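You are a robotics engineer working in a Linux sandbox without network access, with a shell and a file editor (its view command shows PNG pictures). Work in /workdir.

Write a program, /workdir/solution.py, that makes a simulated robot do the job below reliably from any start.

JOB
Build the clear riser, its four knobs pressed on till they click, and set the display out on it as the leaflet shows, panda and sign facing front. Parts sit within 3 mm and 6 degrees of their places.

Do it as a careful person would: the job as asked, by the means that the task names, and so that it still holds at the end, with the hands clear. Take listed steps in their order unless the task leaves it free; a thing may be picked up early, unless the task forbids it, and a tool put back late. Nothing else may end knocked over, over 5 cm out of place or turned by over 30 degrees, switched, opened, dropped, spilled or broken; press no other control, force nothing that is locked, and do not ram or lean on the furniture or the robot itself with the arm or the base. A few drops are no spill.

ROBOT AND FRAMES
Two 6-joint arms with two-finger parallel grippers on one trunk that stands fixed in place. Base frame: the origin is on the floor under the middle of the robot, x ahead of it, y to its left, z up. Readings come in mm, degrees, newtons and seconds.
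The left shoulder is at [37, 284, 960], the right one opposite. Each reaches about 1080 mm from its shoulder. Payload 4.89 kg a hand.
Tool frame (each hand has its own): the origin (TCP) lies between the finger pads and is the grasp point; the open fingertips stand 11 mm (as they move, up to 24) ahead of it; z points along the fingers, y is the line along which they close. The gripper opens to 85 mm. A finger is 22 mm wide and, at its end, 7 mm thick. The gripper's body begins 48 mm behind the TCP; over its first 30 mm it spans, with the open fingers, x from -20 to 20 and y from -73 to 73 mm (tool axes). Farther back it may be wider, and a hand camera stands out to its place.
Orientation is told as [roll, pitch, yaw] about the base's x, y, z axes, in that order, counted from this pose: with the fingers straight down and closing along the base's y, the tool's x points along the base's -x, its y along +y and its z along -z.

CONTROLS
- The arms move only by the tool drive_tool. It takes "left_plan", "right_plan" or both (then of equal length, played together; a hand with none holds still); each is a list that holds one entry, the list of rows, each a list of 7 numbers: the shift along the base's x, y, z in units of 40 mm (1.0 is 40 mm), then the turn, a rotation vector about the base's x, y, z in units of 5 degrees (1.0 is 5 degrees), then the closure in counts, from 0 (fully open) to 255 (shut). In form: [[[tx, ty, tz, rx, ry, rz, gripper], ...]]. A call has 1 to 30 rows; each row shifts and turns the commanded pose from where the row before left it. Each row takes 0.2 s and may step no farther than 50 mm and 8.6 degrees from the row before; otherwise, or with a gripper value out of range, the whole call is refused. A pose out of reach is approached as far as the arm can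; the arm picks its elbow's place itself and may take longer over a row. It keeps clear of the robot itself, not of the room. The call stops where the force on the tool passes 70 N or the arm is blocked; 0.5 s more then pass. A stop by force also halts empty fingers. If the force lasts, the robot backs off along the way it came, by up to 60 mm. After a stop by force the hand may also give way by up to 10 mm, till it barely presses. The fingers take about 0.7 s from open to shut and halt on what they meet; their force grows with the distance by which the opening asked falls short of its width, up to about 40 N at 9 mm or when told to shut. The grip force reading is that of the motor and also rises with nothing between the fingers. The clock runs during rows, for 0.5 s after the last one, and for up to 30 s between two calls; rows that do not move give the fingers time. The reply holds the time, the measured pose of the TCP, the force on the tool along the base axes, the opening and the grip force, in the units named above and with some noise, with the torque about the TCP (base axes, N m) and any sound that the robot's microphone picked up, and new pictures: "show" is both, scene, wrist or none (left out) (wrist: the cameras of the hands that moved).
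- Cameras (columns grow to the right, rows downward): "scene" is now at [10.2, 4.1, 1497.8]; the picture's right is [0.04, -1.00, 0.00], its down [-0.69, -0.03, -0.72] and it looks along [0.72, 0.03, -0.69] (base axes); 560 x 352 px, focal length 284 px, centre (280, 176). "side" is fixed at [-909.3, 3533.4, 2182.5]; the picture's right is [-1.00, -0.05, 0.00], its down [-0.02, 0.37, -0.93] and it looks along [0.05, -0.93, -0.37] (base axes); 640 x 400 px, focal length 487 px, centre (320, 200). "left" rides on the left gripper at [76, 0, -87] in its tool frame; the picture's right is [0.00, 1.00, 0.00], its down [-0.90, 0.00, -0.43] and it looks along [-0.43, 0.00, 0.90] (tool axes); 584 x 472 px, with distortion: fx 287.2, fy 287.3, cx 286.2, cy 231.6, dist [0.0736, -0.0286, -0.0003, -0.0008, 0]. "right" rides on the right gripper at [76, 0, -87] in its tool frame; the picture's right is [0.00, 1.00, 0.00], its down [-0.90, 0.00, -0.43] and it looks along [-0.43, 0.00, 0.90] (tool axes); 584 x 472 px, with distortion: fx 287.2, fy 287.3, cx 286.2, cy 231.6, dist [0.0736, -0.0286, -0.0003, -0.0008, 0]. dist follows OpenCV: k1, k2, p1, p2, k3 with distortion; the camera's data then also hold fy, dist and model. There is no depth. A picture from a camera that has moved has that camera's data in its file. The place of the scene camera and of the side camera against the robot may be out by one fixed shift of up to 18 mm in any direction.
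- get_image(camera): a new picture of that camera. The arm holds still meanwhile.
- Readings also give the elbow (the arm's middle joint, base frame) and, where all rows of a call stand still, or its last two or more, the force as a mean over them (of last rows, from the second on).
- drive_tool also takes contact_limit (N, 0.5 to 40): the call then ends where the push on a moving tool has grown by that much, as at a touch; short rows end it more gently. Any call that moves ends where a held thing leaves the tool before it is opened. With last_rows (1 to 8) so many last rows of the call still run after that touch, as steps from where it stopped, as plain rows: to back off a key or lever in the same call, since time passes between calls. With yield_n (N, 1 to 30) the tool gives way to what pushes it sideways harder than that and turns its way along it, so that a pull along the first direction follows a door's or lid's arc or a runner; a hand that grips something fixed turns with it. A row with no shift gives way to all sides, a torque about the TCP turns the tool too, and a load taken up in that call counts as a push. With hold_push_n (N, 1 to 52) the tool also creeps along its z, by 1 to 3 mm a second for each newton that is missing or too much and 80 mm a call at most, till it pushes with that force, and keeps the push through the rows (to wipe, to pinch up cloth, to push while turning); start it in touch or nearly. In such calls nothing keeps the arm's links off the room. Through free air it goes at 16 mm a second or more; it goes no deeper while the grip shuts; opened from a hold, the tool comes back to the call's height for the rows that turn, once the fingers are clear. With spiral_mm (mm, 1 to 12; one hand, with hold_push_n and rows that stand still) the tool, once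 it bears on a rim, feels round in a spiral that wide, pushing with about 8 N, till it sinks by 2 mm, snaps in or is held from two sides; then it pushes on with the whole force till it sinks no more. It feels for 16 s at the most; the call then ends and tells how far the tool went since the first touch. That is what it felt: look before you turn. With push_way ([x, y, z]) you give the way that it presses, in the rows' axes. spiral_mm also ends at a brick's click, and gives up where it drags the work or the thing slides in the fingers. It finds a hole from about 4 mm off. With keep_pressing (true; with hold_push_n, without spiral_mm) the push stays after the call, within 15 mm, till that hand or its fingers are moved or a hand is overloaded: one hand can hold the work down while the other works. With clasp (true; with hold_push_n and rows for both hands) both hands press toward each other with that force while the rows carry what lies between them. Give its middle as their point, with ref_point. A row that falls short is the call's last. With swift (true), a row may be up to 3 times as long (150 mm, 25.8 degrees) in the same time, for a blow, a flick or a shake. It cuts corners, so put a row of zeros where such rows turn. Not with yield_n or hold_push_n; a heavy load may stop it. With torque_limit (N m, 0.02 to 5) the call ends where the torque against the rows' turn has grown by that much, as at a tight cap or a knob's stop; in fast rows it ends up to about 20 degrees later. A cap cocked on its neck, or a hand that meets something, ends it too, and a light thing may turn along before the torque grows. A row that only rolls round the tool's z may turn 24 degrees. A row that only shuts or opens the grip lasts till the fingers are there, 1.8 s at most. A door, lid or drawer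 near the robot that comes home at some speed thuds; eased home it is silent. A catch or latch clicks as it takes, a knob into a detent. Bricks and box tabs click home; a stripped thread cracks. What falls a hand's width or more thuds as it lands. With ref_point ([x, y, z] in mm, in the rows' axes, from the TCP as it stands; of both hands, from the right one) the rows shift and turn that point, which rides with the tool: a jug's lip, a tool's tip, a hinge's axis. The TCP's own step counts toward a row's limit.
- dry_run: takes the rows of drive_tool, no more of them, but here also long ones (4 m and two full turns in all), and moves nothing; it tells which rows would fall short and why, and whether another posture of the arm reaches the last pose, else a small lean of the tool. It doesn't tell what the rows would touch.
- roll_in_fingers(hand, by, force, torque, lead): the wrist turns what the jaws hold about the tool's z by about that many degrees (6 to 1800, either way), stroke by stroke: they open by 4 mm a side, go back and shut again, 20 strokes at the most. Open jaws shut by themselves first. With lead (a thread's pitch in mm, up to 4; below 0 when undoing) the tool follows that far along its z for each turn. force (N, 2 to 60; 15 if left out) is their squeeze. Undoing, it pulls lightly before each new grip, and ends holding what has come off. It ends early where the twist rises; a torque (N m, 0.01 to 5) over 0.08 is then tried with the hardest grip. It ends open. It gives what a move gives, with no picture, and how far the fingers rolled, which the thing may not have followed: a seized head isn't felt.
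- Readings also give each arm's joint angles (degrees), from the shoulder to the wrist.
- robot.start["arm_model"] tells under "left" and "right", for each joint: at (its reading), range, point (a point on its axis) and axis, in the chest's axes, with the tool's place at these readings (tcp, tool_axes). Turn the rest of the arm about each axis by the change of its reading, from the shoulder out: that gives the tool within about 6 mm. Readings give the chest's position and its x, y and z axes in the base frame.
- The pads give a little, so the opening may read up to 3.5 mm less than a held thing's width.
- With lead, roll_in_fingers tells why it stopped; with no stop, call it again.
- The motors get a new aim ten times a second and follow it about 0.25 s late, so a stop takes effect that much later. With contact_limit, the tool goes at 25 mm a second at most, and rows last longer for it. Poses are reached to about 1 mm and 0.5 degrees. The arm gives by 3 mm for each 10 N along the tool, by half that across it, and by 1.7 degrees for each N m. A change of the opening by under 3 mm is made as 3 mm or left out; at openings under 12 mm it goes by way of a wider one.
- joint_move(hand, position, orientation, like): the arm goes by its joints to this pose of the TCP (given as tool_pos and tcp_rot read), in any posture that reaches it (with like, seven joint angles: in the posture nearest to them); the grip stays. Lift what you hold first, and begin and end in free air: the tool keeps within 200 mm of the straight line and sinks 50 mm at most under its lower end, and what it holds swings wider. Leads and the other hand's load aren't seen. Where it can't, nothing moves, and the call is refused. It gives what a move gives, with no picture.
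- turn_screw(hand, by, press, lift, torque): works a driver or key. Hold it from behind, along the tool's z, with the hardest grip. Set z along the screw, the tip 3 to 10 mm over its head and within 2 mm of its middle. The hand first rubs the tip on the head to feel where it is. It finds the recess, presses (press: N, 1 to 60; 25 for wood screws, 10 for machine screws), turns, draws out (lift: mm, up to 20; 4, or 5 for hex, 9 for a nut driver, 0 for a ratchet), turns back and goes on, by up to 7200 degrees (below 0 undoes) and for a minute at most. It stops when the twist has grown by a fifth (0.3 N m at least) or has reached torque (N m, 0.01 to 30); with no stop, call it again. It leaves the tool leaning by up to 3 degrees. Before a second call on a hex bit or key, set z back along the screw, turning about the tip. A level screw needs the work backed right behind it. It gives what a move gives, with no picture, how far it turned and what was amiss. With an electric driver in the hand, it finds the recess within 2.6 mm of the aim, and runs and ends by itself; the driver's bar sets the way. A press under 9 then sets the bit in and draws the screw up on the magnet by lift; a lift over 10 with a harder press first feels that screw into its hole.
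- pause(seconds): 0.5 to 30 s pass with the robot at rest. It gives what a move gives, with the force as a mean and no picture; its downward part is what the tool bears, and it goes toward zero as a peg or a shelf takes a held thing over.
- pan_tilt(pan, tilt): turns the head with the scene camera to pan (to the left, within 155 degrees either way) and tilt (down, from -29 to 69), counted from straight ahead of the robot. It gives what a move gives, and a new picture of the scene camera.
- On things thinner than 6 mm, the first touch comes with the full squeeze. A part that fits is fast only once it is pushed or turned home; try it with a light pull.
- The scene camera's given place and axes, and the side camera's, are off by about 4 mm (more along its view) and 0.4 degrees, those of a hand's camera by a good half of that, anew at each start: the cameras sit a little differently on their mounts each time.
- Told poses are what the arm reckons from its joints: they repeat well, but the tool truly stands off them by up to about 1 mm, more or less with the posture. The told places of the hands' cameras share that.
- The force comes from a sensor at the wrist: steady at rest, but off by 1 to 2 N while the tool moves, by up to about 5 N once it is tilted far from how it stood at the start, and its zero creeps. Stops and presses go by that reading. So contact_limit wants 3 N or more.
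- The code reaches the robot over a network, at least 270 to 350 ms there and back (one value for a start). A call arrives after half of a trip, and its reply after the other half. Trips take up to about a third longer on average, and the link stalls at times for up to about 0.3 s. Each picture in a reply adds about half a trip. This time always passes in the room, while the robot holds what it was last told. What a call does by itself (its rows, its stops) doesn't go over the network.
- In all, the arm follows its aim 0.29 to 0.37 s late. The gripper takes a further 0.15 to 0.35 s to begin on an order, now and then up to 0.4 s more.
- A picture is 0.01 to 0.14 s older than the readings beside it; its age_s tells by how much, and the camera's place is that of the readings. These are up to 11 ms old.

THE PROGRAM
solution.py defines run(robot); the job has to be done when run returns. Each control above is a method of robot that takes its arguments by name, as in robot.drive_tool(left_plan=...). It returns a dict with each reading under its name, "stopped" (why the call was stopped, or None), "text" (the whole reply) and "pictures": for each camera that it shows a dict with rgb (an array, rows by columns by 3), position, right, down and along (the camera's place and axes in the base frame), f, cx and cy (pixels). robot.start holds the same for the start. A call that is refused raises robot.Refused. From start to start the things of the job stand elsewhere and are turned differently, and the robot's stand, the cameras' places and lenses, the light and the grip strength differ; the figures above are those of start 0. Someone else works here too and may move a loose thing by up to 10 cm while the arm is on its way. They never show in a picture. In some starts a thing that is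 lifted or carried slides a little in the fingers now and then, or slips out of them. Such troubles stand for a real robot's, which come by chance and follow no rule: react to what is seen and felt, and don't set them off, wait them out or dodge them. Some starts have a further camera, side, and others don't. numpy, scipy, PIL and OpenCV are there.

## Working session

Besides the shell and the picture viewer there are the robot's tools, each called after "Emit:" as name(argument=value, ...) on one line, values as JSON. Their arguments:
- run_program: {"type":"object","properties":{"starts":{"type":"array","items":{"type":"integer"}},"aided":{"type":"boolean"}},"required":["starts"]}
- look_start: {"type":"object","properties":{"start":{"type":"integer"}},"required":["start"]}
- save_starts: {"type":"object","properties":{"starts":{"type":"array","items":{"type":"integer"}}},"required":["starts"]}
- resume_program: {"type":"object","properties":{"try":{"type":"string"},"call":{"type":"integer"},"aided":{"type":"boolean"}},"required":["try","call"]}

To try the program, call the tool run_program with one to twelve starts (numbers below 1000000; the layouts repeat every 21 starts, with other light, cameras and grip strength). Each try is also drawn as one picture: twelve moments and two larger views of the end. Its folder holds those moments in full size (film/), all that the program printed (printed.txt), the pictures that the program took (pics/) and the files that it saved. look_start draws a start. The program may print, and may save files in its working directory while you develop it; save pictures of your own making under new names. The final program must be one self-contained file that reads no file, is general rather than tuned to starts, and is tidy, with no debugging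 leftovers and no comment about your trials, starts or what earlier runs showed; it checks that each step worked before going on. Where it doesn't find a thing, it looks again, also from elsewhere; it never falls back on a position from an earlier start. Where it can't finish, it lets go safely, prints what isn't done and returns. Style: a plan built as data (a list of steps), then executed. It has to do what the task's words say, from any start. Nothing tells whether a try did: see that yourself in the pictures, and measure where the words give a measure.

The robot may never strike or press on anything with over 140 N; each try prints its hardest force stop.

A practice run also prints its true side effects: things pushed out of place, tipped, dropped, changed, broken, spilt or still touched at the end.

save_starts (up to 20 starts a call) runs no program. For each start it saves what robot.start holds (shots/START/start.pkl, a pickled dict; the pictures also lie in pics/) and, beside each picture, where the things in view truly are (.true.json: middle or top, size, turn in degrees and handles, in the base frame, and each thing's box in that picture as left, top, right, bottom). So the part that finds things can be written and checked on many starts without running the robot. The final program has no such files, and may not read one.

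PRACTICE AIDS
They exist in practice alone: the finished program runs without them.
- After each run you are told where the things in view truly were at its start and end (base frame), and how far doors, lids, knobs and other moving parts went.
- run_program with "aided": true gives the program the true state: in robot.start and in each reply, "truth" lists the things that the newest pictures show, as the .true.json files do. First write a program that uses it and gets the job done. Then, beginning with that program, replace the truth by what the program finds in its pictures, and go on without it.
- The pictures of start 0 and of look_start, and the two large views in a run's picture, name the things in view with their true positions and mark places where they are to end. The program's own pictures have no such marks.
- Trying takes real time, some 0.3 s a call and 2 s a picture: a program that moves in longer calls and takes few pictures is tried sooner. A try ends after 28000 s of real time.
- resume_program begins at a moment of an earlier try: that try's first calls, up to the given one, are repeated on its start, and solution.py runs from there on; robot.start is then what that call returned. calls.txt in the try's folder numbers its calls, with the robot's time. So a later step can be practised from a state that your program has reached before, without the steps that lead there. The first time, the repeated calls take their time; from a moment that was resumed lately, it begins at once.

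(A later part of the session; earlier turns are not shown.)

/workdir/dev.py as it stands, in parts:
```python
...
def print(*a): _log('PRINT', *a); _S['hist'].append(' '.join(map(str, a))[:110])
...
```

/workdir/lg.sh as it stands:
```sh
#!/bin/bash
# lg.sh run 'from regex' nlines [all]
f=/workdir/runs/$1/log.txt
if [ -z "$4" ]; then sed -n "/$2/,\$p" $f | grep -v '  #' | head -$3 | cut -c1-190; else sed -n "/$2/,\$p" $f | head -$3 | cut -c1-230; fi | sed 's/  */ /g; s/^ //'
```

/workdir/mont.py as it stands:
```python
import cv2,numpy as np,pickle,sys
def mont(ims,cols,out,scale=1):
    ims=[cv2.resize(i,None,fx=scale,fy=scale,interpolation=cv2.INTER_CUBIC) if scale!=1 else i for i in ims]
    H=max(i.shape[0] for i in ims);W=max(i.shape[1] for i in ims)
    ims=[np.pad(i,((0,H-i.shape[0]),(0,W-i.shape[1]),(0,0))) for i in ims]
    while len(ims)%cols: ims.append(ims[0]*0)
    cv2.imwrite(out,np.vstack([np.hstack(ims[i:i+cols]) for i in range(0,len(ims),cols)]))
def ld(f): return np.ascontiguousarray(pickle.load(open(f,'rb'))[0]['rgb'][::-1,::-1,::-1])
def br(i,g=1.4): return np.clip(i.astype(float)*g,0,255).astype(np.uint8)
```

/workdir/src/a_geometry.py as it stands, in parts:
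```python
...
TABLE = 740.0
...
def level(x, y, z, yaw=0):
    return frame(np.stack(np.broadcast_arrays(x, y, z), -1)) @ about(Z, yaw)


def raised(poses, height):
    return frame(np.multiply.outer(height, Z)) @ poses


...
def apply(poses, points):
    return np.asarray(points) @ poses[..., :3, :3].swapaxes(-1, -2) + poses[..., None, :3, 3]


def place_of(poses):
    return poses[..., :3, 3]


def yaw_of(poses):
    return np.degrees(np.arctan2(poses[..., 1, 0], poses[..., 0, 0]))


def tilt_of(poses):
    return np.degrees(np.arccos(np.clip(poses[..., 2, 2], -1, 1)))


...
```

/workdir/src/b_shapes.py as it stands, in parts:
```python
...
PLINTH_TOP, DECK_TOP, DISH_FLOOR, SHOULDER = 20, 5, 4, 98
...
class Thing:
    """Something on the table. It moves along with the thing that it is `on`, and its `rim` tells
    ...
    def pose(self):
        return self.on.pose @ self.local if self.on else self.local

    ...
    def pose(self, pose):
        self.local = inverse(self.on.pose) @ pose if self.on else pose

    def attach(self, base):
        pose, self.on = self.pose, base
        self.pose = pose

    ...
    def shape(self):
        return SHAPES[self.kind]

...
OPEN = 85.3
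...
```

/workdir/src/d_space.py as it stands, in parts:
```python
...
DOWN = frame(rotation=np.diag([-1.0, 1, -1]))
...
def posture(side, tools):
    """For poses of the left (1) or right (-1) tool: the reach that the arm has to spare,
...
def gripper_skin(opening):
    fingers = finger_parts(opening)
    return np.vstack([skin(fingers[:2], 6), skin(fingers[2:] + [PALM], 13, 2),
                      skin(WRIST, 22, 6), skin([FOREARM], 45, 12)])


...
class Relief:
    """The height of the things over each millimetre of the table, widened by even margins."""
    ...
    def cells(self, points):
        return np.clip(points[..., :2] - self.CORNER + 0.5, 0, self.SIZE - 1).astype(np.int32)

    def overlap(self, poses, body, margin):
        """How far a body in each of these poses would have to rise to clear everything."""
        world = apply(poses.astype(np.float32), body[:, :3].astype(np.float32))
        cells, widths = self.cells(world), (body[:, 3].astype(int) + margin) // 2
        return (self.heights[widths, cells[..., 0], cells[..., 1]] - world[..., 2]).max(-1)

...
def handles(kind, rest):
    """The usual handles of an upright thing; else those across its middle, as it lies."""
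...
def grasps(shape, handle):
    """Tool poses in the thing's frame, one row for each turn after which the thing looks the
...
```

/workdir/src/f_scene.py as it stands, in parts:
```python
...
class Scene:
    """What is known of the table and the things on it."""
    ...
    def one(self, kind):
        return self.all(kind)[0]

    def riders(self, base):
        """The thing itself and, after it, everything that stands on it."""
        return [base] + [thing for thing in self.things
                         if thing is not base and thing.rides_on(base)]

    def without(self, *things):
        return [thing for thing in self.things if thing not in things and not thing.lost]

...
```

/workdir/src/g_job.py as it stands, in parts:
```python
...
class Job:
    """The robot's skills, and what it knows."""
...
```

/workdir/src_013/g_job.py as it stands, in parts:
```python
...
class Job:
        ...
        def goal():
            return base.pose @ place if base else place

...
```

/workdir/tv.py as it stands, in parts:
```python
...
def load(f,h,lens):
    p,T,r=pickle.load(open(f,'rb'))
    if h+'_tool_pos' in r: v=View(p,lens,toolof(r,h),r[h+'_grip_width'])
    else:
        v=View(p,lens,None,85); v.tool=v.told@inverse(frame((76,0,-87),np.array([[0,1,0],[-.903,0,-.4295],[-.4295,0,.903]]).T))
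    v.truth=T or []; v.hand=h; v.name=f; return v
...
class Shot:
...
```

View /workdir/v/a.png

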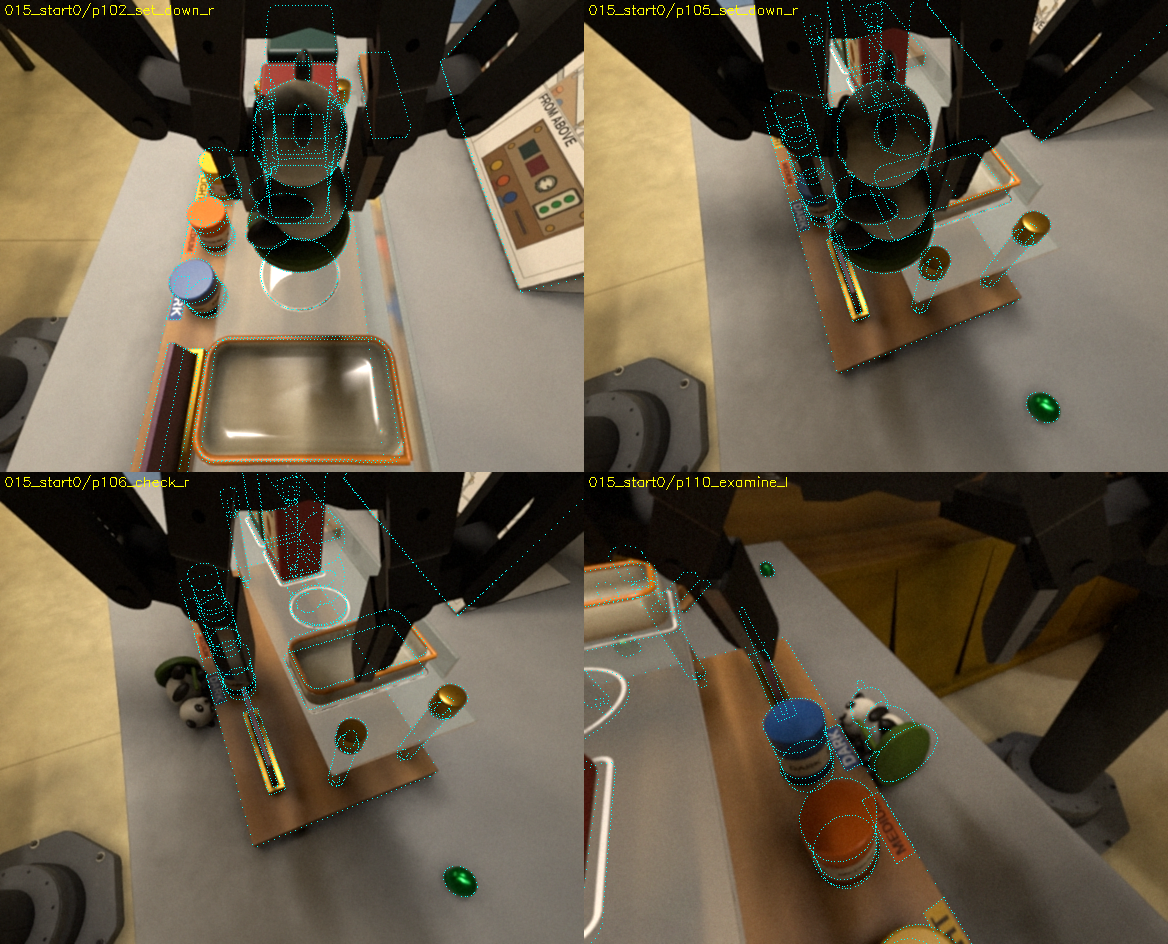

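```bash
cd /workdir && ./lg.sh 015_start2 'STEP measure the plinth' 34;  ./lg.sh 015_start2 'STEP stand post 2' 62 all | grep '#' | tail -12
```

```text
154.8 STEP measure the plinth call 60
165.3 look p023_measure_l 
168.8 look p024_measure_l 
168.8 confirm plinth True n 509 share 0.56 like 0.66 [802.1 -52.6 740. ] -92.0 err [-1. 0.4 0. ] yaw -1.0 tilt 0.0/0
168.8 STEP stand post 1 in the plinth call 65
168.8 plan post upright [933.6 184.2 745. ] -> [881.4 107.7 747. ] L c0.7 w15 o30 | lean 5 roll 55 spare 27 | lean 5 roll 56 spare 52 0.5s
174.9 look p025_take_l 
174.9 confirm rack True n 309 share 0.88 like 0.86 [929.7 259.3 740. ] 93.0 no truth
188.0 look p026_set_down_l held err [ 0.6 0.3 -0.3] yaw -0.0 tilt 0.2/0
188.0 confirm plinth True n 80 share 0.78 like 0.98 [800.9 -51.6 740. ] -92.0 err [-2.2 1.4 0. ] yaw -1.0 tilt 0.0/0
199.9 look p027_check_l 
199.9 confirm plinth True n 137 share 0.77 like 0.92 [801. -51.2 740. ] -92.0 err [-2.1 1.8 0. ] yaw -1.0 tilt 0.0/0
199.9 confirm post True n 81 share 0.88 like 0.50 [879.8 108.8 747. ] 88.0 err [-0.2 0.8 0.6] yaw -0.0 tilt 0.0/0
199.9 STEP stand post 2 in the plinth call 77
199.9 plan post upright [931. 235.4 745. ] -> [ 868.7 -216.7 747. ] L c7.7 w15 o30 | lean 35 roll 21 spare 144 | lean 35 roll -1 spare 23 0.6s
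204.7 look p028_take_l 
204.7 confirm rack True n 350 share 0.87 like 0.91 [928.8 260.6 740. ] 93.0 no truth
222.8 look p029_set_down_l held err [0.2 0.9 0. ] yaw -0.0 tilt 0.1/0
222.8 confirm plinth False n 25 share 0.39 like -0.13 [801. -51.2 740. ] -92.0 err [-2.1 1.8 0. ] yaw -1.0 tilt 0.0/0
222.8 PRINT stand post 2 in the plinth: the plinth is not where it was; trying again
245.1 look p030_lookouts_r 
249.0 look p031_lookouts_r 
253.0 look p032_lookouts_r 
253.0 discover plinth True upright like 0.75 [802.4 -53.2 740. ] -92.0 err [-0.7 -0.2 0. ] yaw -1.0 tilt 0.0/0 0.4s
261.1 look p033_examine_r 
265.8 look p034_examine_r 
270.5 look p035_examine_r 
275.4 look p036_examine_r 
275.4 identify plinth True upright [802.6 -53.4 740. ] -92.0 err [-0.5 -0.4 0. ] yaw -1.0 tilt 0.0/0 0.6s
292.3 look p037_set_down_l held err [0.6 1.3 0.1] yaw -0.0 tilt 4.2/4
292.3 confirm plinth True n 54 share 0.93 like -0.98 [807. -50. 740.] -92.1 err [3.9 3.1 0. ] yaw -1.1 tilt 0.0/0
294.1 PRINT stand post 2 in the plinth: the left arm was stopped: stopped in row 2 (left hand): the force on the tool passed its limit at 88 N (the readings are from after the stop) (hand o
302.5 look p038_set_down_l held err [0.5 0.8 0.3] yaw -0.0 tilt 0.5/1
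302.5 confirm rack True n 282 share 0.81 like 0.91 [928.7 260.9 740. ] 93.0 no truth
302.5 #109 l 2 d [ 1.5 11.7 -10.1] g 246 -> [925.9, 236.9, 867.9] F [1.8, -2.0, -0.9] w 14.8 40.5 stops so far: 1, the hardest at 88 N
304.5 #111 l 2 d [-1.7 -1.8 0. ] g 246 -> [923.5, 234.9, 868.1] F [1.0, -1.1, -1.2] w 14.8 40.5 stops so far: 1, the hardest at 88 N
309.9 #112 l 22 d [ 0.7 0.2 -52.9] g 246 {'contact_limit': 4} -> [925.0, 234.9, 817.1] F [0.8, -1.7, 2.4] w 14.8 41.0 stops so far: 1, the hardest at 88 N
312.0 #113 l 4 d [0. 0. 0.] g 190 -> [924.7, 234.8, 816.3] F [0.7, -1.9, 0.1] w 21.6 0.0 stops so far: 1, the hardest at 88 N
314.0 #114 l 5 d [ 0. 0. 93.2] g 190 -> [924.3, 234.3, 909.0] F [1.8, -0.9, -0.4] w 21.6 0.0 stops so far: 1, the hardest at 88 N
320.8 #116 r 24 d [-326.2 -356.7 124.2] g 0 -> [547.0, -546.8, 1077.8] F [1.0, 0.6, 0.3] w 85.1 0.0 stops so far: 1, the hardest at 88 N
323.5 #117 l 6 d [1. 1.3 0.5] g 165 -> [925.7, 235.8, 910.0] F [1.0, -1.6, -0.5] w 30.5 0.0 stops so far: 1, the hardest at 88 N
325.7 #119 l 2 d [-0.4 -0.3 0. ] g 165 -> [925.7, 235.9, 910.1] F [0.9, -2.1, -0.2] w 30.5 0.1 stops so far: 1, the hardest at 88 N
330.7 #120 l 20 d [ -0.4 -0.4 -92.7] g 165 {'contact_limit': 6} -> [925.5, 235.5, 816.5] F [1.3, -1.4, -0.2] w 30.5 0.0 stops so far: 1, the hardest at 88 N
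333.0 #121 l 4 d [0. 0. 0.] g 246 -> [925.5, 235.4, 816.5] F [1.3, -1.8, 0.0] w 14.8 40.8 stops so far: 1, the hardest at 88 N
340.1 #122 l 30 d [ -46.4 -377.6 53. ] g 246 -> [878.8, -141.2, 869.3] F [1.0, -1.3, -0.6] w 14.8 40.9 stops so far: 1, the hardest at 88 N
342.4 #123 l 6 d [ -8.7 -70.8 -0. ] g 246 -> [870.5, -211.8, 869.8] F [1.6, -1.6, 0.2] w 14.8 40.8 stops so far: 1, the hardest at 88 N
```

```bash
cd /workdir && ./lg.sh 015_start13 'STEP slide the deck' 60 | grep -v look
```

```text
92.2 STEP slide the deck to the table's edge call 39
92.2 plan truffle upright [ 604.5 -109.3 740. ] -> [ 720. -190. 740.] R c7.5 w21 o36 | lean 40 roll -17 spare 120 | lean 40 roll -64 spare 156 0.6s
112.3 confirm truffle True n 33 share 1.00 like 0.83 [ 600.3 -107.4 740. ] 0.0 err [-0.7 0.6 -0.2] yaw 0.0 tilt 0.0/0
162.8 identify truffle True upright [ 720.6 -189.5 740. ] 0.0 err [ 0.6 0.5 -0.2] yaw 0.0 tilt 0.0/0 2.0s
162.8 plan deck upright [689.9 36.4 740. ] -> [619. 36.4 740. ] R c0.4 w4 o19 | lean 0 roll -66 spare 102 | lean 0 roll -63 spare 161 0.3s
169.9 confirm deck True n 221 share 0.89 like 0.99 [690.6 35.7 740. ] -89.3 err [ 0.6 -0.3 0. ] yaw 0.7 tilt 0.0/0
189.7 confirm deck True n 260 share 0.92 like 0.92 [619.8 35.7 740. ] -89.2 err [ 0.8 -0.3 0. ] yaw 0.8 tilt 0.0/0
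189.7 STEP draw the plinth within reach call 69
189.7 plan truffle upright [ 720.6 -189.5 740. ] -> [ 940. -290. 740.] R c0.9 w21 o36 | lean 0 roll -37 spare 228 | lean 0 roll -90 spare 36 0.3s
195.4 confirm truffle True n 44 share 0.96 like 0.79 [ 720.9 -189.6 740. ] 0.0 err [ 0.9 0.4 -0.2] yaw 0.0 tilt 0.0/0
243.3 identify truffle True upright [ 940.2 -289.6 740. ] 0.0 err [ 0.2 0.4 -0.2] yaw 0.0 tilt 0.0/0 1.6s
243.3 plan plinth upright [1011. -102.9 740. ] -> [801.8 -10. 740. ] R c9.1 w15 o30 | lean 5 roll 4 spare 41 | lean 5 roll -78 spare 189 0.4s
251.2 confirm plinth True n 288 share 0.77 like 0.56 [1009.2 -105.3 740. ] -169.4 err [0.2 2.8 0. ] yaw 0.6 tilt 0.0/0
271.0 confirm plinth False n 30 share 0.07 like 0.01 [806.9 -13.9 740. ] -92.1 err [-63.2 33.1 0. ] yaw 33.9 tilt 0.0/0
271.0 PRINT draw the plinth within reach: the plinth is not where it was; trying again
288.6 discover plinth True upright like 0.79 [870.6 -44.9 740. ] -125.0 err [0.5 2.2 0. ] yaw 1.0 tilt 0.0/0 0.4s
311.3 identify plinth True upright [870.5 -45.5 740. ] -125.1 err [0.4 1.5 0. ] yaw 0.9 tilt 0.0/0 0.6s
311.3 plan plinth upright [870.5 -45.5 740. ] -> [801.8 -30. 740. ] L c0.3 w36 o52 | lean 0 roll -16 spare 48 | lean 0 roll 23 spare 120 0.2s
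325.5 confirm plinth True n 448 share 0.77 like 0.69 [869.3 -46. 740. ] -125.1 err [-0.7 1. 0. ] yaw 0.9 tilt 0.0/0
345.1 confirm plinth True n 498 share 0.88 like 0.62 [800.5 -31. 740. ] -90.2 err [-0.6 1. 0. ] yaw 0.8 tilt 0.0/0
345.1 STEP measure the plinth call 124
351.6 confirm plinth True n 503 share 0.56 like 0.67 [801.7 -31.4 740. ] -90.3 err [0.6 0.6 0. ] yaw 0.7 tilt 0.0/0
351.6 STEP stand post 1 in the plinth call 128
351.6 plan post upright [913.2 231.8 745. ] -> [876. 131.2 747. ] L c0.3 w15 o30 | lean 0 roll 52 spare 47 | lean 0 roll 55 spare 55 0.4s
357.9 confirm rack True n 203 share 0.77 like 0.85 [924.3 300.9 740. ] 78.7 no truth
371.0 confirm plinth True n 80 share 0.71 like 0.92 [802.5 -33.2 740. ] -90.3 err [ 1.4 -1.2 0. ] yaw 0.7 tilt 0.0/0
382.9 confirm plinth True n 157 share 0.73 like 0.93 [802.5 -33.4 740. ] -90.3 err [ 1.4 -1.4 0. ] yaw 0.7 tilt 0.0/0
382.9 confirm post True n 88 share 0.81 like 0.38 [876.6 128.9 747. ] 74.7 err [-1.4 -0.1 0.6] yaw 0.0 tilt 0.0/0
382.9 STEP stand post 2 in the plinth call 140
382.9 plan post upright [919.6 277.4 745. ] -> [ 875.1 -196.8 747. ] L c6.9 w15 o30 | lean 30 roll 52 spare 110 | lean 30 roll -16 spare 16 0.4s
387.1 confirm rack True n 297 share 0.80 like 0.92 [926.2 300.6 740. ] 78.4 no truth
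```

```bash
cd /workdir && for s in 0 1 3 13 2 16; do echo == $s; grep -E 'calibrated' runs/015_start$s/log.txt | cut -c1-170;  grep -A3 'STEP measure the' runs/015_start$s/log.txt | grep confirm; grep -A12 'STEP measure the' runs/015_start$s/log.txt | grep confirm | cut -c1-150; done; ls runs/015_start2/*.pkl | head -30 | xargs -n1 basename | tr '\n' ' '
```

```text
== 0
  91.9   calibrated 0.15 [[-1.38, -1.74, 2.29, 0.03, 0.21, -0.28, -0.05], [2.39, 1.44, 0.38, 0.24, 0.13, 0.25, -0.11]]
 157.0   confirm plinth True n 659 share 0.73 like 0.69 [793.1  52.1 740. ] -89.9 err [-1.   0.1  0. ] yaw 0.1 tilt 0.0/0
 163.3   confirm rack True n 292 share 0.77 like 0.90 [956.1 381.4 740. ] 90.8 no truth
 808.7   confirm deck True n 578 share 0.96 like 1.00 [828.4  51.7 845. ] -90.1 err [-0.6  0.7  0. ] yaw -0.1 tilt 0.0/0
 815.4   confirm green tub True n 211 share 0.81 like 0.52 [ 787.7 -238.6  740. ] 76.7 err [-1.3  0.4 -0. ] yaw 0.7 tilt 0.0/0
== 1
  86.7   calibrated 0.17 [[1.62, -0.12, 3.93, -0.0, 0.53, -0.29, 0.03], [-1.83, 0.51, 1.72, 0.22, 0.17, -0.47, -0.43]]
 162.0   confirm plinth True n 585 share 0.65 like 0.68 [802.4  40.5 740. ] -89.2 err [-0.7 -0.5  0. ] yaw -0.2 tilt 0.0/0
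 168.1   confirm rack True n 362 share 0.84 like 0.93 [937.8 403.1 740. ] 90.0 no truth
 855.1   confirm deck True n 487 share 0.82 like 1.00 [837.7  41.3 845. ] -89.1 err [-0.3 -0.7 -0. ] yaw -0.1 tilt 0.0/0
 868.0   confirm green tub True n 204 share 0.82 like 0.62 [ 920.1 -256.8  740. ] 102.7 err [ 0.1 -0.8 -0. ] yaw 0.7 tilt 0.0/0
== 3
  89.3   calibrated 0.19 [[-1.43, -2.16, 0.72, 0.15, -0.09, 0.25, -0.13], [2.1, 1.17, 0.29, 0.06, -0.17, 0.47, -0.08]]
 152.9   confirm plinth True n 573 share 0.64 like 0.69 [804.5 -36.9 740. ] -89.4 err [-0.6  1.1  0. ] yaw -0.4 tilt 0.0/0
 160.6   confirm rack True n 365 share 0.87 like 0.98 [918.1 314.5 740. ] 96.1 no truth
 765.9   confirm deck True n 483 share 0.87 like 1.00 [839.5 -36.8 845. ] -89.5 err [0.5 1.2 0. ] yaw -0.5 tilt 0.0/0
 779.9   confirm green tub True n 242 share 0.88 like 0.29 [1059.4 -173.3  740. ] 87.8 err [-0.6 -0.3 -0. ] yaw -0.2 tilt 0.0/0
== 13
  92.2   calibrated 0.24 [[-1.03, 0.24, 1.26, -0.11, 0.39, -0.81, 0.31], [1.03, -0.08, -0.42, 0.13, -0.02, -0.84, -0.33]]
 351.6   confirm plinth True n 503 share 0.56 like 0.67 [801.7 -31.4 740. ] -90.3 err [0.6 0.6 0. ] yaw 0.7 tilt 0.0/0
 357.9   confirm rack True n 203 share 0.77 like 0.85 [924.3 300.9 740. ] 78.7 no truth
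== 2
  91.9   calibrated 0.18 [[-0.28, 2.1, -4.27, -0.02, -0.53, 0.69, 0.5], [1.79, -0.55, 0.5, 0.15, -0.01, 0.89, -0.18]]
 168.8   confirm plinth True n 509 share 0.56 like 0.66 [802.1 -52.6 740. ] -92.0 err [-1.   0.4  0. ] yaw -1.0 tilt 0.0/0
 174.9   confirm rack True n 309 share 0.88 like 0.86 [929.7 259.3 740. ] 93.0 no truth
1016.2   confirm deck True n 365 share 0.68 like 1.00 [837.4 -53.8 845. ] -91.9 err [-0.6  0.2  0. ] yaw -0.9 tilt 0.0/0
1029.0   confirm green tub True n 184 share 0.74 like 0.52 [ 867.1 -457.   740. ] 137.3 err [-0.9  0.  -0. ] yaw -0.7 tilt 0.0/0
== 16
  90.3   calibrated 0.20 [[-0.67, -0.85, -3.49, -0.25, 0.12, -0.26, 0.43], [0.2, 2.64, 4.93, 0.27, 0.21, -0.11, 0.27]]
 236.2   confirm plinth True n 789 share 0.85 like 0.66 [805.3  12.7 740. ] -87.6 err [-0.8 -0.3  0. ] yaw 0.4 tilt 0.0/0
 243.0   confirm rack True n 213 share 0.82 like 0.87 [922.3 417.5 740. ] 78.9 no truth
end.pkl p001_overview_l.pkl p002_overview_l.pkl p003_overview_l.pkl p004_overview_r.pkl p005_overview_r.pkl p006_overview_r.pkl p007_calibrate_r.pkl p008_calibrate_r.pkl p009_calibrate_r.pkl p010_calibrate_r.pkl p011_calibrate_r.pkl p012_calibrate_r.pkl p013_calibrate_l.pkl p014_calibrate_l.pkl p015_calibrate_l.pkl p016_calibrate_l.pkl p017_calibrate_l.pkl p018_calibrate_l.pkl p019_take_l.pkl p020_slide_l.pkl p021_take_r.pkl p022_slide_r.pkl p023_measure_l.pkl p024_measure_l.pkl p025_take_l.pkl p026_set_down_l.pkl p027_check_l.pkl p028_take_l.pkl p029_set_down_l.pkl 
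```

```bash
cd /workdir && cat > t14.py <<'E'
from tv import *
def endjob(run):
    st=pickle.load(open(f'runs/{run}/end.pkl','rb')); last=Shot(sorted(glob.glob(f'runs/{run}/p*.pkl'))[-1])
    j=Job.__new__(Job); j.scene=Scene(); j.scene.sides=last.sides; j.placed={}
    T=j.scene.things=[Thing(k,p,lost=l) for k,p,o,r,l,pl in st]
    for t,e in zip(T,st): t.attach(T[e[2]] if e[2] is not None else None); t.rest=e[3]; t.rim,t.measured=e[5][:2]
    return j
def why(j,thing,goal):
    others=j.scene.without(*j.scene.riders(thing)); after=Relief(others); before=Relief(j.scene.without())
    for side in (1,-1):
        for h in handles(thing.kind,thing.rest):
            poses,cost=grasps(thing.shape,h)
            for nm,P,R,op in (('leave',(goal@poses)[np.arange(0,360,thing.shape.repeat)%h.turns==0],after,h.width+h.gap),('take',thing.pose@poses,before,h.width+h.gap)):
                P=P.reshape(-1,4,4); spare,roll,_=posture(side,raised(P,20)); ok=(spare>3)&(abs(roll)<163)&(tilt_of(P@DOWN)<58)&(abs(P[:,2,1])<.2)
                if not ok.any(): print(side,nm,'unreachable spare %.0f'%spare.max(), 'roll',roll[spare>3][:8]); continue
                S=gripper_skin(round(min(op,OPEN))); ov=R.overlap(P[ok],S,0); b=P[ok][ov.argmin()]
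                w=apply(b,S[:,:3]); c=R.cells(w); d=R.heights[S[:,3].astype(int)//2,c[:,0],c[:,1]]-w[:,2]
                print(side,nm,'n',ok.sum(),'best overlap %.1f'%ov.min(),'lean %.0f'%tilt_of(b@DOWN),'at',S[d.argmax()],'world',w[d.argmax()])
if __name__=='__main__':
    for r in ('015_start1','015_start2'):
        j=endjob(r); d=j.scene.one('dish'); print(r,place_of(d.pose),yaw_of(d.pose))
        for y in (29,0): why(j,j.scene.one('truffle'),d.pose@level(0,y,DISH_FLOOR))
    j=endjob('015_start16'); print(16); why(j,j.scene.one('deck'),j.scene.one('plinth').pose@level(0,35.5,105))
    j=endjob('015_start3'); t=j.scene.one('green tub'); print(3,t.rest,t.centre); why(j,t,level(900,-300,TABLE))
E
python t14.py; ./lg.sh 015_start3 'STEP set the green' 20 all
```

```text
015_start1 [838.2 -60.2 850. ] 92.00030430230653
1 leave n 68 best overlap 11.3 lean 0 at [-11.   19.5  24.1   0. ] world [789.3 -50.9 858.7]
1 take unreachable spare -9 roll []
-1 leave n 98 best overlap 11.3 lean 0 at [-11.   19.5  24.1   0. ] world [789.3 -50.9 858.7]
-1 take n 1364 best overlap -4.7 lean 0 at [-11.  -19.5  24.1   0. ] world [ 734.7 -481.5  744.7]
1 leave n 64 best overlap -5.7 lean 5 at [-11.  -19.5  24.1   0. ] world [857.3 -50.1 858.7]
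1 take unreachable spare -9 roll []
-1 leave n 84 best overlap -5.7 lean 0 at [-11.  -19.5  24.1   0. ] world [857.3 -48.5 858.7]
-1 take n 1364 best overlap -4.7 lean 0 at [-11.  -19.5  24.1   0. ] world [ 734.7 -481.5  744.7]
015_start2 [ 832.6 -156.6  850. ] 88.48271645602925
1 leave n 56 best overlap 11.3 lean 15 at [-11.   19.5  24.1   0. ] world [ 784.3 -149.2  858.7]
1 take unreachable spare -165 roll []
-1 leave n 132 best overlap 11.3 lean 0 at [-11.   19.5  24.1   0. ] world [ 784.4 -144.3  858.7]
-1 take n 1112 best overlap -4.7 lean 0 at [-11.  -19.5  24.1   0. ] world [ 874.6 -567.5  744.7]
1 leave n 48 best overlap 4.2 lean 25 at [-60.   -1.6 -71.6   6. ] world [836.5 -68.9 924.7]
1 take unreachable spare -165 roll []
-1 leave n 116 best overlap -5.7 lean 0 at [-11.  -19.5  24.1   0. ] world [ 852.4 -146.1  858.7]
-1 take n 1112 best overlap -4.7 lean 0 at [-11.  -19.5  24.1   0. ] world [ 874.6 -567.5  744.7]
16
1 leave unreachable spare 0 roll []
1 take n 10 best overlap -1.1 lean 10 at [ 11.  -12.5  24.5   0. ] world [662.3  35.3 746.1]
-1 leave unreachable spare -17 roll []
-1 take n 10 best overlap -1.1 lean 10 at [ 11.  -12.5  24.5   0. ] world [662.3  35.3 746.1]
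3 on its back [1141.8 -114.1  763. ]
1 leave unreachable spare -73 roll []
1 take unreachable spare -220 roll []
-1 leave n 28 best overlap 31.0 lean 50 at [ 58.7 -26.  -73.    6. ] world [ 926.  -401.2  796.9]
-1 take unreachable spare -42 roll []
765.9 STEP set the green tub on its mark call 299
765.9 plan green tub upright [1058.9 -174.6 740. ] -> [835.4 75.2 850. ] R c14.6 w58 o73 | lean 35 roll 8 spare 5 | lean 35 roll 23 spare 93 1.7s
773.3 #300 l 19 d [-221.2 641.3 42.8] g 255 -> [539.4, 519.2, 1060.0] F [1.1, 0.5, -0.4] w 0.0 28.8 
779.9 #301 r 23 d [ 526.3 344.7 -164.7] g 38 -> [1065.3, -175.2, 895.9] F [0.1, -0.2, 0.0] w 72.4 0.0 
779.9 look p072_take_r 
779.9 confirm green tub True n 242 share 0.88 like 0.29 [1059.4 -173.3 740. ] 87.8 err [-0.6 -0.3 -0. ] yaw -0.2 tilt 0.0/0
782.0 #303 r 2 d [-0.7 1.1 0. ] g 38 -> [1065.1, -174.1, 895.5] F [0.1, 0.1, 0.1] w 72.4 0.1 
786.7 #304 r 19 d [ 3.1 0.4 -85.2] g 38 {'contact_limit': 6} -> [1068.3, -174.0, 811.1] F [0.3, 0.1, 0.5] w 72.4 0.0 
789.0 #305 r 4 d [0. 0. 0.] g 101 -> [1068.4, -174.0, 811.8] F [1.7, 0.1, 2.7] w 58.8 31.3 
792.6 #306 r 30 d [-216.5 240.9 172.9] g 101 -> [1018.1, -118.2, 912.6] F [0.7, 0.4, -0.2] w 52.0 0.0 heard: thud | stopped in row 13: the held thing left the tool; the commanded pose is now the measured one
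792.6 PRINT set the green tub on its mark: the green tub slipped out of the fingers; trying again
796.7 #307 r 15 d [-136.2 48.8 33.8] g 0 -> [882.0, -69.8, 946.7] F [-0.3, -0.1, 0.3] w 84.7 0.1 
796.7 look p073_lookouts_r 
800.6 #309 r 12 d [ 40.2 -48.8 -3.2] g 0 -> [922.7, -119.1, 942.9] F [-0.1, 0.3, 0.5] w 84.7 0.1 
800.6 look p074_lookouts_r 
804.7 #311 r 12 d [ 15.9 -74. 0.6] g 0 -> [938.6, -192.3, 943.9] F [-0.1, 0.6, 0.7] w 84.7 0.0 
804.7 look p075_lookouts_r 
804.7 discover green tub True on its back like 0.80 [1176.3 -86.2 763. ] 128.8 err [-0. 0.2 0. ] yaw -0.2 tilt 90.0/89 0.7s
813.0 #313 r 30 d [-115.6 46.9 48.8] g 0 -> [822.5, -146.1, 992.9] F [-0.6, 0.2, 0.0] w 84.7 0.0 
813.0 look p076_examine_r 
```

```bash
cd /workdir && grep -A8 '#413 ' runs/015_start0/log.txt | cut -c1-200; grep -E '^ *(408|409|410|411) ' runs/015_start0/calls.txt | cut -c1-300; grep -B4 -A3 'PRINT stand post 2 in the plinth: the left arm' runs/015_start2/log.txt | cut -c1-420; ./lg.sh 015_start1 'STEP stand the sign' 64 all | cut -c1-170
```

```text
1093.9   #413 r 4 d [0. 0. 0.] g 124  -> [759.5, -101.7, 956.5] F [-1.4, -0.5, 0.2] w 43.9 0.1 heard: thud
1095.9   #414 r 4 d [0. 0. 0.] g 124  -> [759.5, -101.7, 956.5] F [-1.4, -0.4, 0.0] w 43.9 0.0 
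1095.9   look p106_check_r 
1095.9   confirm deck True n 64 share 0.51 like 0.61 [826.9  54.7 845. ] -90.6 err [-2.1  3.7  0. ] yaw -0.6 tilt 0.0/0
1095.9   confirm panda False n 47 share 0.35 like 0.08 [823.5  26.7 850. ] -90.6 err [147.5  -8.3 128.5] yaw 71.4 tilt 0.0/99
1095.9 PRINT set the panda on its mark: the panda is not where it was put; trying again
1101.0   #416 r 16 d [-219.5 -418.3  103.5] g 124  -> [540.3, -519.9, 1059.8] F [-0.2, 2.1, -0.2] w 43.9 0.2 
1106.1   #417 l 20 d [-13.4  87.1   5.1] g 0  -> [782.1, 98.2, 975.5] F [0.9, 0.2, -0.3] w 85.3 0.1 
1106.1   look p107_lookouts_l 
408 1087.4 s drive_tool
409 1087.7 s get_image
410 1089.3 s drive_tool
411 1090.5 s drive_tool
 292.3   #105 l 3 d [  6.1 -13.7  -0. ] g 246  -> [866.1, -206.3, 882.2] F [-26.9, 45.4, -20.9] w 15.1 41.0 
 292.3   look p037_set_down_l held err [0.6 1.3 0.1] yaw -0.0 tilt 4.2/4
 292.3   confirm plinth True n 54 share 0.93 like -0.98 [807. -50. 740.] -92.1 err [3.9 3.1 0. ] yaw -1.1 tilt 0.0/0
 294.1   #107 l 2 d [ 3.2 -6.   0. ] g 246  -> [866.9, -210.4, 887.7] F [-3.8, -0.7, -0.8] w 14.8 40.2 stops so far: 1, the hardest at 88 N | stopped in row 2: the force on the tool passed its limit at 88 N (the readings are from after the stop) (hand on the other arm); the commanded pose is now the measured one
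 294.1 PRINT stand post 2 in the plinth: the left arm was stopped: stopped in row 2 (left hand): the force on the tool passed its limit at 88 N (the readings are from after the stop) (hand on the other arm); the commanded pose is now the measured one; trying again
 301.2   #108 l 30 d [ 55.9 433.4  -8.3] g 246  -> [924.3, 225.0, 878.2] F [0.9, -1.8, -0.9] w 14.8 41.0 stops so far: 1, the hardest at 88 N
 302.5   #109 l 2 d [  1.5  11.7 -10.1] g 246  -> [925.9, 236.9, 867.9] F [1.8, -2.0, -0.9] w 14.8 40.5 stops so far: 1, the hardest at 88 N
 302.5   look p038_set_down_l held err [0.5 0.8 0.3] yaw -0.0 tilt 0.5/1
322.8 STEP stand the sign in its slot call 131
322.8 plan sign upright [ 694.1 -304.8 746. ] -> [743.2 -70.3 760. ] R c0.7 w4 o19 | lean 0 roll -84 spare 282 | lean 0 roll -74 spare 156 0.2s
328.9 #132 l 22 d [-261.5 641.9 149.9] g 189 -> [541.3, 520.2, 1060.1] F [0.4, -0.2, 0.0] w 22.3 0.1 
334.2 #133 r 20 d [ 154.2 215. -204.1] g 198 -> [693.3, -305.1, 855.2] F [-0.2, -0.6, -0.3] w 18.7 0.0 
334.2 look p037_take_r 
334.2 confirm sign in holder True n 271 share 0.70 like 0.44 [ 693.9 -306. 740. ] 81.5 err [-1.1 -1. 0. ] yaw -0.5 tilt 0.0/0
336.1 #135 r 2 d [ 0.6 -0.9 0. ] g 198 -> [694.1, -306.0, 855.1] F [-0.2, -0.3, -0.5] w 18.7 0.1 
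340.0 #136 r 15 d [ -0.2 0. -66.7] g 198 {'contact_limit': 6} -> [694.0, -306.0, 787.6] F [-0.1, -0.2, 0.1] w 18.7 0.0 
342.1 #137 r 4 d [0. 0. 0.] g 255 -> [694.0, -306.1, 787.7] F [-0.3, -0.4, 0.1] w 4.1 35.6 
344.0 #138 r 22 d [ 49.2 235.7 64. ] g 255 -> [697.6, -287.6, 849.7] F [-0.3, -0.5, -0.6] w 0.0 31.9 stopped in row 6: the held thing left the tool; the commanded pose is
344.0 PRINT stand the sign in its slot: the sign slipped out of the fingers; trying again
346.2 #139 r 6 d [ 0. 0. 67.6] g 255 -> [697.5, -287.4, 917.2] F [0.0, -0.1, -0.7] w 0.0 32.4 
352.9 #140 r 24 d [-37.8 22.2 -31.2] g 0 -> [660.1, -265.4, 886.0] F [-0.8, -0.7, -1.0] w 85.2 0.0 
352.9 look p038_search_r 
357.9 #142 r 18 d [ -0.4 -81.3 -0. ] g 0 -> [659.7, -346.2, 885.8] F [-0.2, -0.8, -0.5] w 85.2 0.0 
357.9 look p039_search_r 
357.9 confirm holder True n 343 share 0.83 like 0.54 [ 693.6 -304.7 740. ] 81.4 no truth
357.9 confirm sign True n 87 share 0.76 like 0.86 [ 693.5 -304.1 746. ] -98.4 err [-0.5 -0.1 0. ] yaw 0.6 tilt 0.0/0
357.9 plan sign upright [ 693.6 -304.7 746. ] -> [743.2 -70.3 760. ] R c1.1 w4 o19 | lean 0 roll -83 spare 282 | lean 0 roll -74 spare 156 0.1s
362.3 #144 r 8 d [ 33.9 41.5 -29.4] g 198 -> [693.2, -304.7, 856.8] F [-0.2, -0.1, -0.3] w 19.2 0.0 
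362.3 look p040_take_r 
362.3 confirm sign True n 33 share 0.89 like 0.89 [ 694.4 -301.4 746. ] -99.1 err [0.4 2.6 0. ] yaw -0.1 tilt 0.0/0
364.2 #146 r 2 d [1.2 3.3 0. ] g 198 -> [694.4, -301.7, 857.2] F [-0.5, -0.3, -0.3] w 19.2 0.1 
368.0 #147 r 15 d [ -0. 0.3 -68.8] g 198 {'contact_limit': 6} -> [695.0, -301.5, 788.4] F [-0.6, 0.0, 0.3] w 19.2 0.0 
370.3 #148 r 4 d [0. 0. 0.] g 255 -> [695.0, -301.5, 788.5] F [-0.7, -0.1, 0.2] w 4.1 35.4 
375.5 #149 r 21 d [ 48.2 231.3 64. ] g 255 -> [742.8, -70.5, 852.2] F [-0.2, -0.2, -0.3] w 4.1 35.7 
375.5 look p041_set_down_r held err [ 0.8 3.5 35.7] yaw 0.4 tilt 0.2/0
375.5 confirm plinth True n 260 share 0.74 like 0.45 [802.6 40.9 740. ] -89.2 err [-0.5 -0.1 0. ] yaw -0.2 tilt 0.0/0
377.3 #151 r 2 d [1.2 0.7 0. ] g 255 -> [743.7, -70.5, 852.2] F [-0.4, -0.3, -0.2] w 4.1 35.9 
378.6 #152 r 21 d [ 0.3 0.7 -51.7] g 255 {'contact_limit': 4} -> [743.8, -70.4, 850.1] F [-0.3, 0.2, 0.0] w 4.1 35.7 stopped in row 3: TOUCH
380.5 #153 r 5 d [0. 0. 0.] g 255 {'hold_push_n': 8} -> [744.3, -69.7, 849.5] F [-1.4, 0.6, 7.3] w 4.1 35.8 
381.8 #154 r 2 d [0. 0. 1.3] g 255 -> [744.6, -69.9, 849.5] F [-1.1, 0.0, 5.8] w 4.1 35.7 
383.0 #155 r 2 d [0. 0. 1.] g 255 -> [744.1, -70.1, 849.6] F [-0.3, 0.2, 4.1] w 4.1 35.9 
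384.3 #156 r 2 d [ 0. 0. 18.] g 255 -> [744.2, -70.3, 865.8] F [-0.4, -0.1, -1.1] w 4.1 36.0 
385.6 #157 r 2 d [-6.2 0.4 0. ] g 255 -> [737.6, -69.6, 865.4] F [0.1, 0.3, -0.5] w 4.1 36.1 
388.6 #158 r 30 d [ 0.4 -0.3 -47.1] g 255 {'contact_limit': 4} -> [738.3, -69.8, 850.3] F [-0.5, 0.1, 0.4] w 4.1 35.8 stopped in row 11: TOUCH
389.9 #159 r 2 d [0. 0. 6.] g 255 -> [738.4, -69.7, 856.6] F [-0.1, 0.1, -0.8] w 4.1 35.8 
391.1 #160 r 2 d [ 5.6 -0.1 0. ] g 255 -> [743.7, -70.3, 856.1] F [-0.6, 0.3, -0.5] w 4.1 35.7 
393.8 #161 r 15 d [ 0.3 0.5 -19.8] g 255 {'contact_limit': 4} -> [744.1, -69.2, 849.2] F [-0.5, 0.3, 0.7] w 4.1 35.9 stopped in row 9: TOUCH
395.7 #162 r 5 d [0. 0. 0.] g 255 {'hold_push_n': 8} -> [744.4, -69.3, 849.2] F [-1.0, 1.9, 8.0] w 4.1 35.9 
397.0 #163 r 2 d [0. 0. 1.5] g 255 -> [744.6, -69.4, 849.2] F [-1.4, 0.1, 6.4] w 4.1 36.3 
398.3 #164 r 2 d [0. 0. 1.1] g 255 -> [744.6, -69.6, 849.2] F [-0.8, 0.2, 4.7] w 4.1 35.8 
415.3 #165 r 5 d [0. 0. 0.] g 255 {'hold_push_n': 10, 'spiral_mm': 5} -> [749.1, -66.5, 842.7] F [-4.2, 4.3, 7.2] w 4.3 35.6 the right tool went since the first touch: [4
416.6 #166 r 2 d [0. 0. 1.3] g 255 -> [748.8, -67.1, 842.9] F [-2.9, 3.1, 5.3] w 4.3 36.1 
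417.9 #167 r 2 d [0. 0. 0.8] g 255 -> [749.0, -67.1, 842.9] F [-3.8, 2.3, 4.6] w 4.3 36.3 
417.9 PRINT stand the sign in its slot: the sign does not go down into its place; trying again
420.0 #168 r 6 d [-5. -2.7 46. ] g 255 -> [744.8, -71.1, 887.2] F [0.0, 0.1, -0.5] w 4.1 36.4 
420.0 look p042_set_down_r held err [ 1. 7.6 -2.1] yaw -0.6 tilt 0.4/9
420.0 confirm plinth True n 319 share 0.84 like 0.60 [802.5 41. 740. ] -89.2 err [-0.6 -0. 0. ] yaw -0.2 tilt 0.0/0
421.9 #170 r 2 d [-0.8 1.3 0. ] g 255 -> [743.5, -69.7, 887.1] F [-0.3, -0.4, -0.5] w 4.1 35.7 
426.4 #171 r 21 d [ 0.5 -0.1 -50.8] g 255 {'contact_limit': 4} -> [744.9, -69.4, 843.6] F [-0.4, -0.2, -0.2] w 4.1 35.7 stopped in row 19: TOUCH
428.3 #172 r 5 d [0. 0. 0.] g 255 {'hold_push_n': 8} -> [744.7, -69.1, 843.4] F [-0.2, 2.3, 7.6] w 4.1 35.7 
429.6 #173 r 2 d [0. 0. 1.4] g 255 -> [745.0, -68.9, 843.1] F [-0.1, 1.3, 6.2] w 4.1 35.8 
430.8 #174 r 2 d [0. 0. 1.] g 255 -> [745.0, -69.2, 843.3] F [-0.4, 1.6, 5.1] w 4.1 36.1 
432.1 #175 r 2 d [0. 0. 0.8] g 255 -> [745.0, -69.1, 843.3] F [-0.2, 0.6, 3.0] w 4.1 35.6 
433.4 #176 r 2 d [ 0. 0. 18.] g 255 -> [744.7, -69.6, 860.3] F [-0.5, 0.2, -1.2] w 4.1 36.1 
434.7 #177 r 2 d [-6.7 -0.3 0. ] g 255 -> [737.6, -70.1, 861.2] F [0.4, -0.1, -0.6] w 4.1 36.0 
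437.0 #178 r 9 d [ 0.4 0.2 -12.8] g 255 {'contact_limit': 4} -> [738.3, -70.2, 854.3] F [-0.2, -0.5, 0.1] w 4.1 36.0 stopped in row 8: TOUCH
438.3 #179 r 2 d [0. 0. 6.] g 255 -> [738.4, -69.9, 860.5] F [-0.5, -0.1, -1.0] w 4.1 35.9 
439.6 #180 r 2 d [5.6 0.1 0. ] g 255 -> [743.9, -69.6, 860.5] F [-0.5, -0.1, -0.3] w 4.1 35.6 
443.6 #181 r 15 d [ 0.1 -0.2 -20.2] g 255 {'contact_limit': 4} -> [744.3, -69.5, 843.5] F [-0.5, 0.3, 1.2] w 4.1 35.9 stopped in row 15: TOUCH
445.5 #182 r 4 d [0. 0. 0.] g 221 -> [744.3, -69.5, 843.6] F [-0.2, -0.2, 0.2] w 10.8 0.0 
447.3 #183 r 4 d [ 0. 0. 25.9] g 221 -> [744.4, -69.8, 869.2] F [-0.6, 0.3, -0.6] w 10.8 0.0 
451.8 #184 r 18 d [-34.5 -0.5 -2.2] g 221 -> [708.9, -70.0, 867.1] F [-0.6, -2.0, -1.3] w 10.8 0.0 
```

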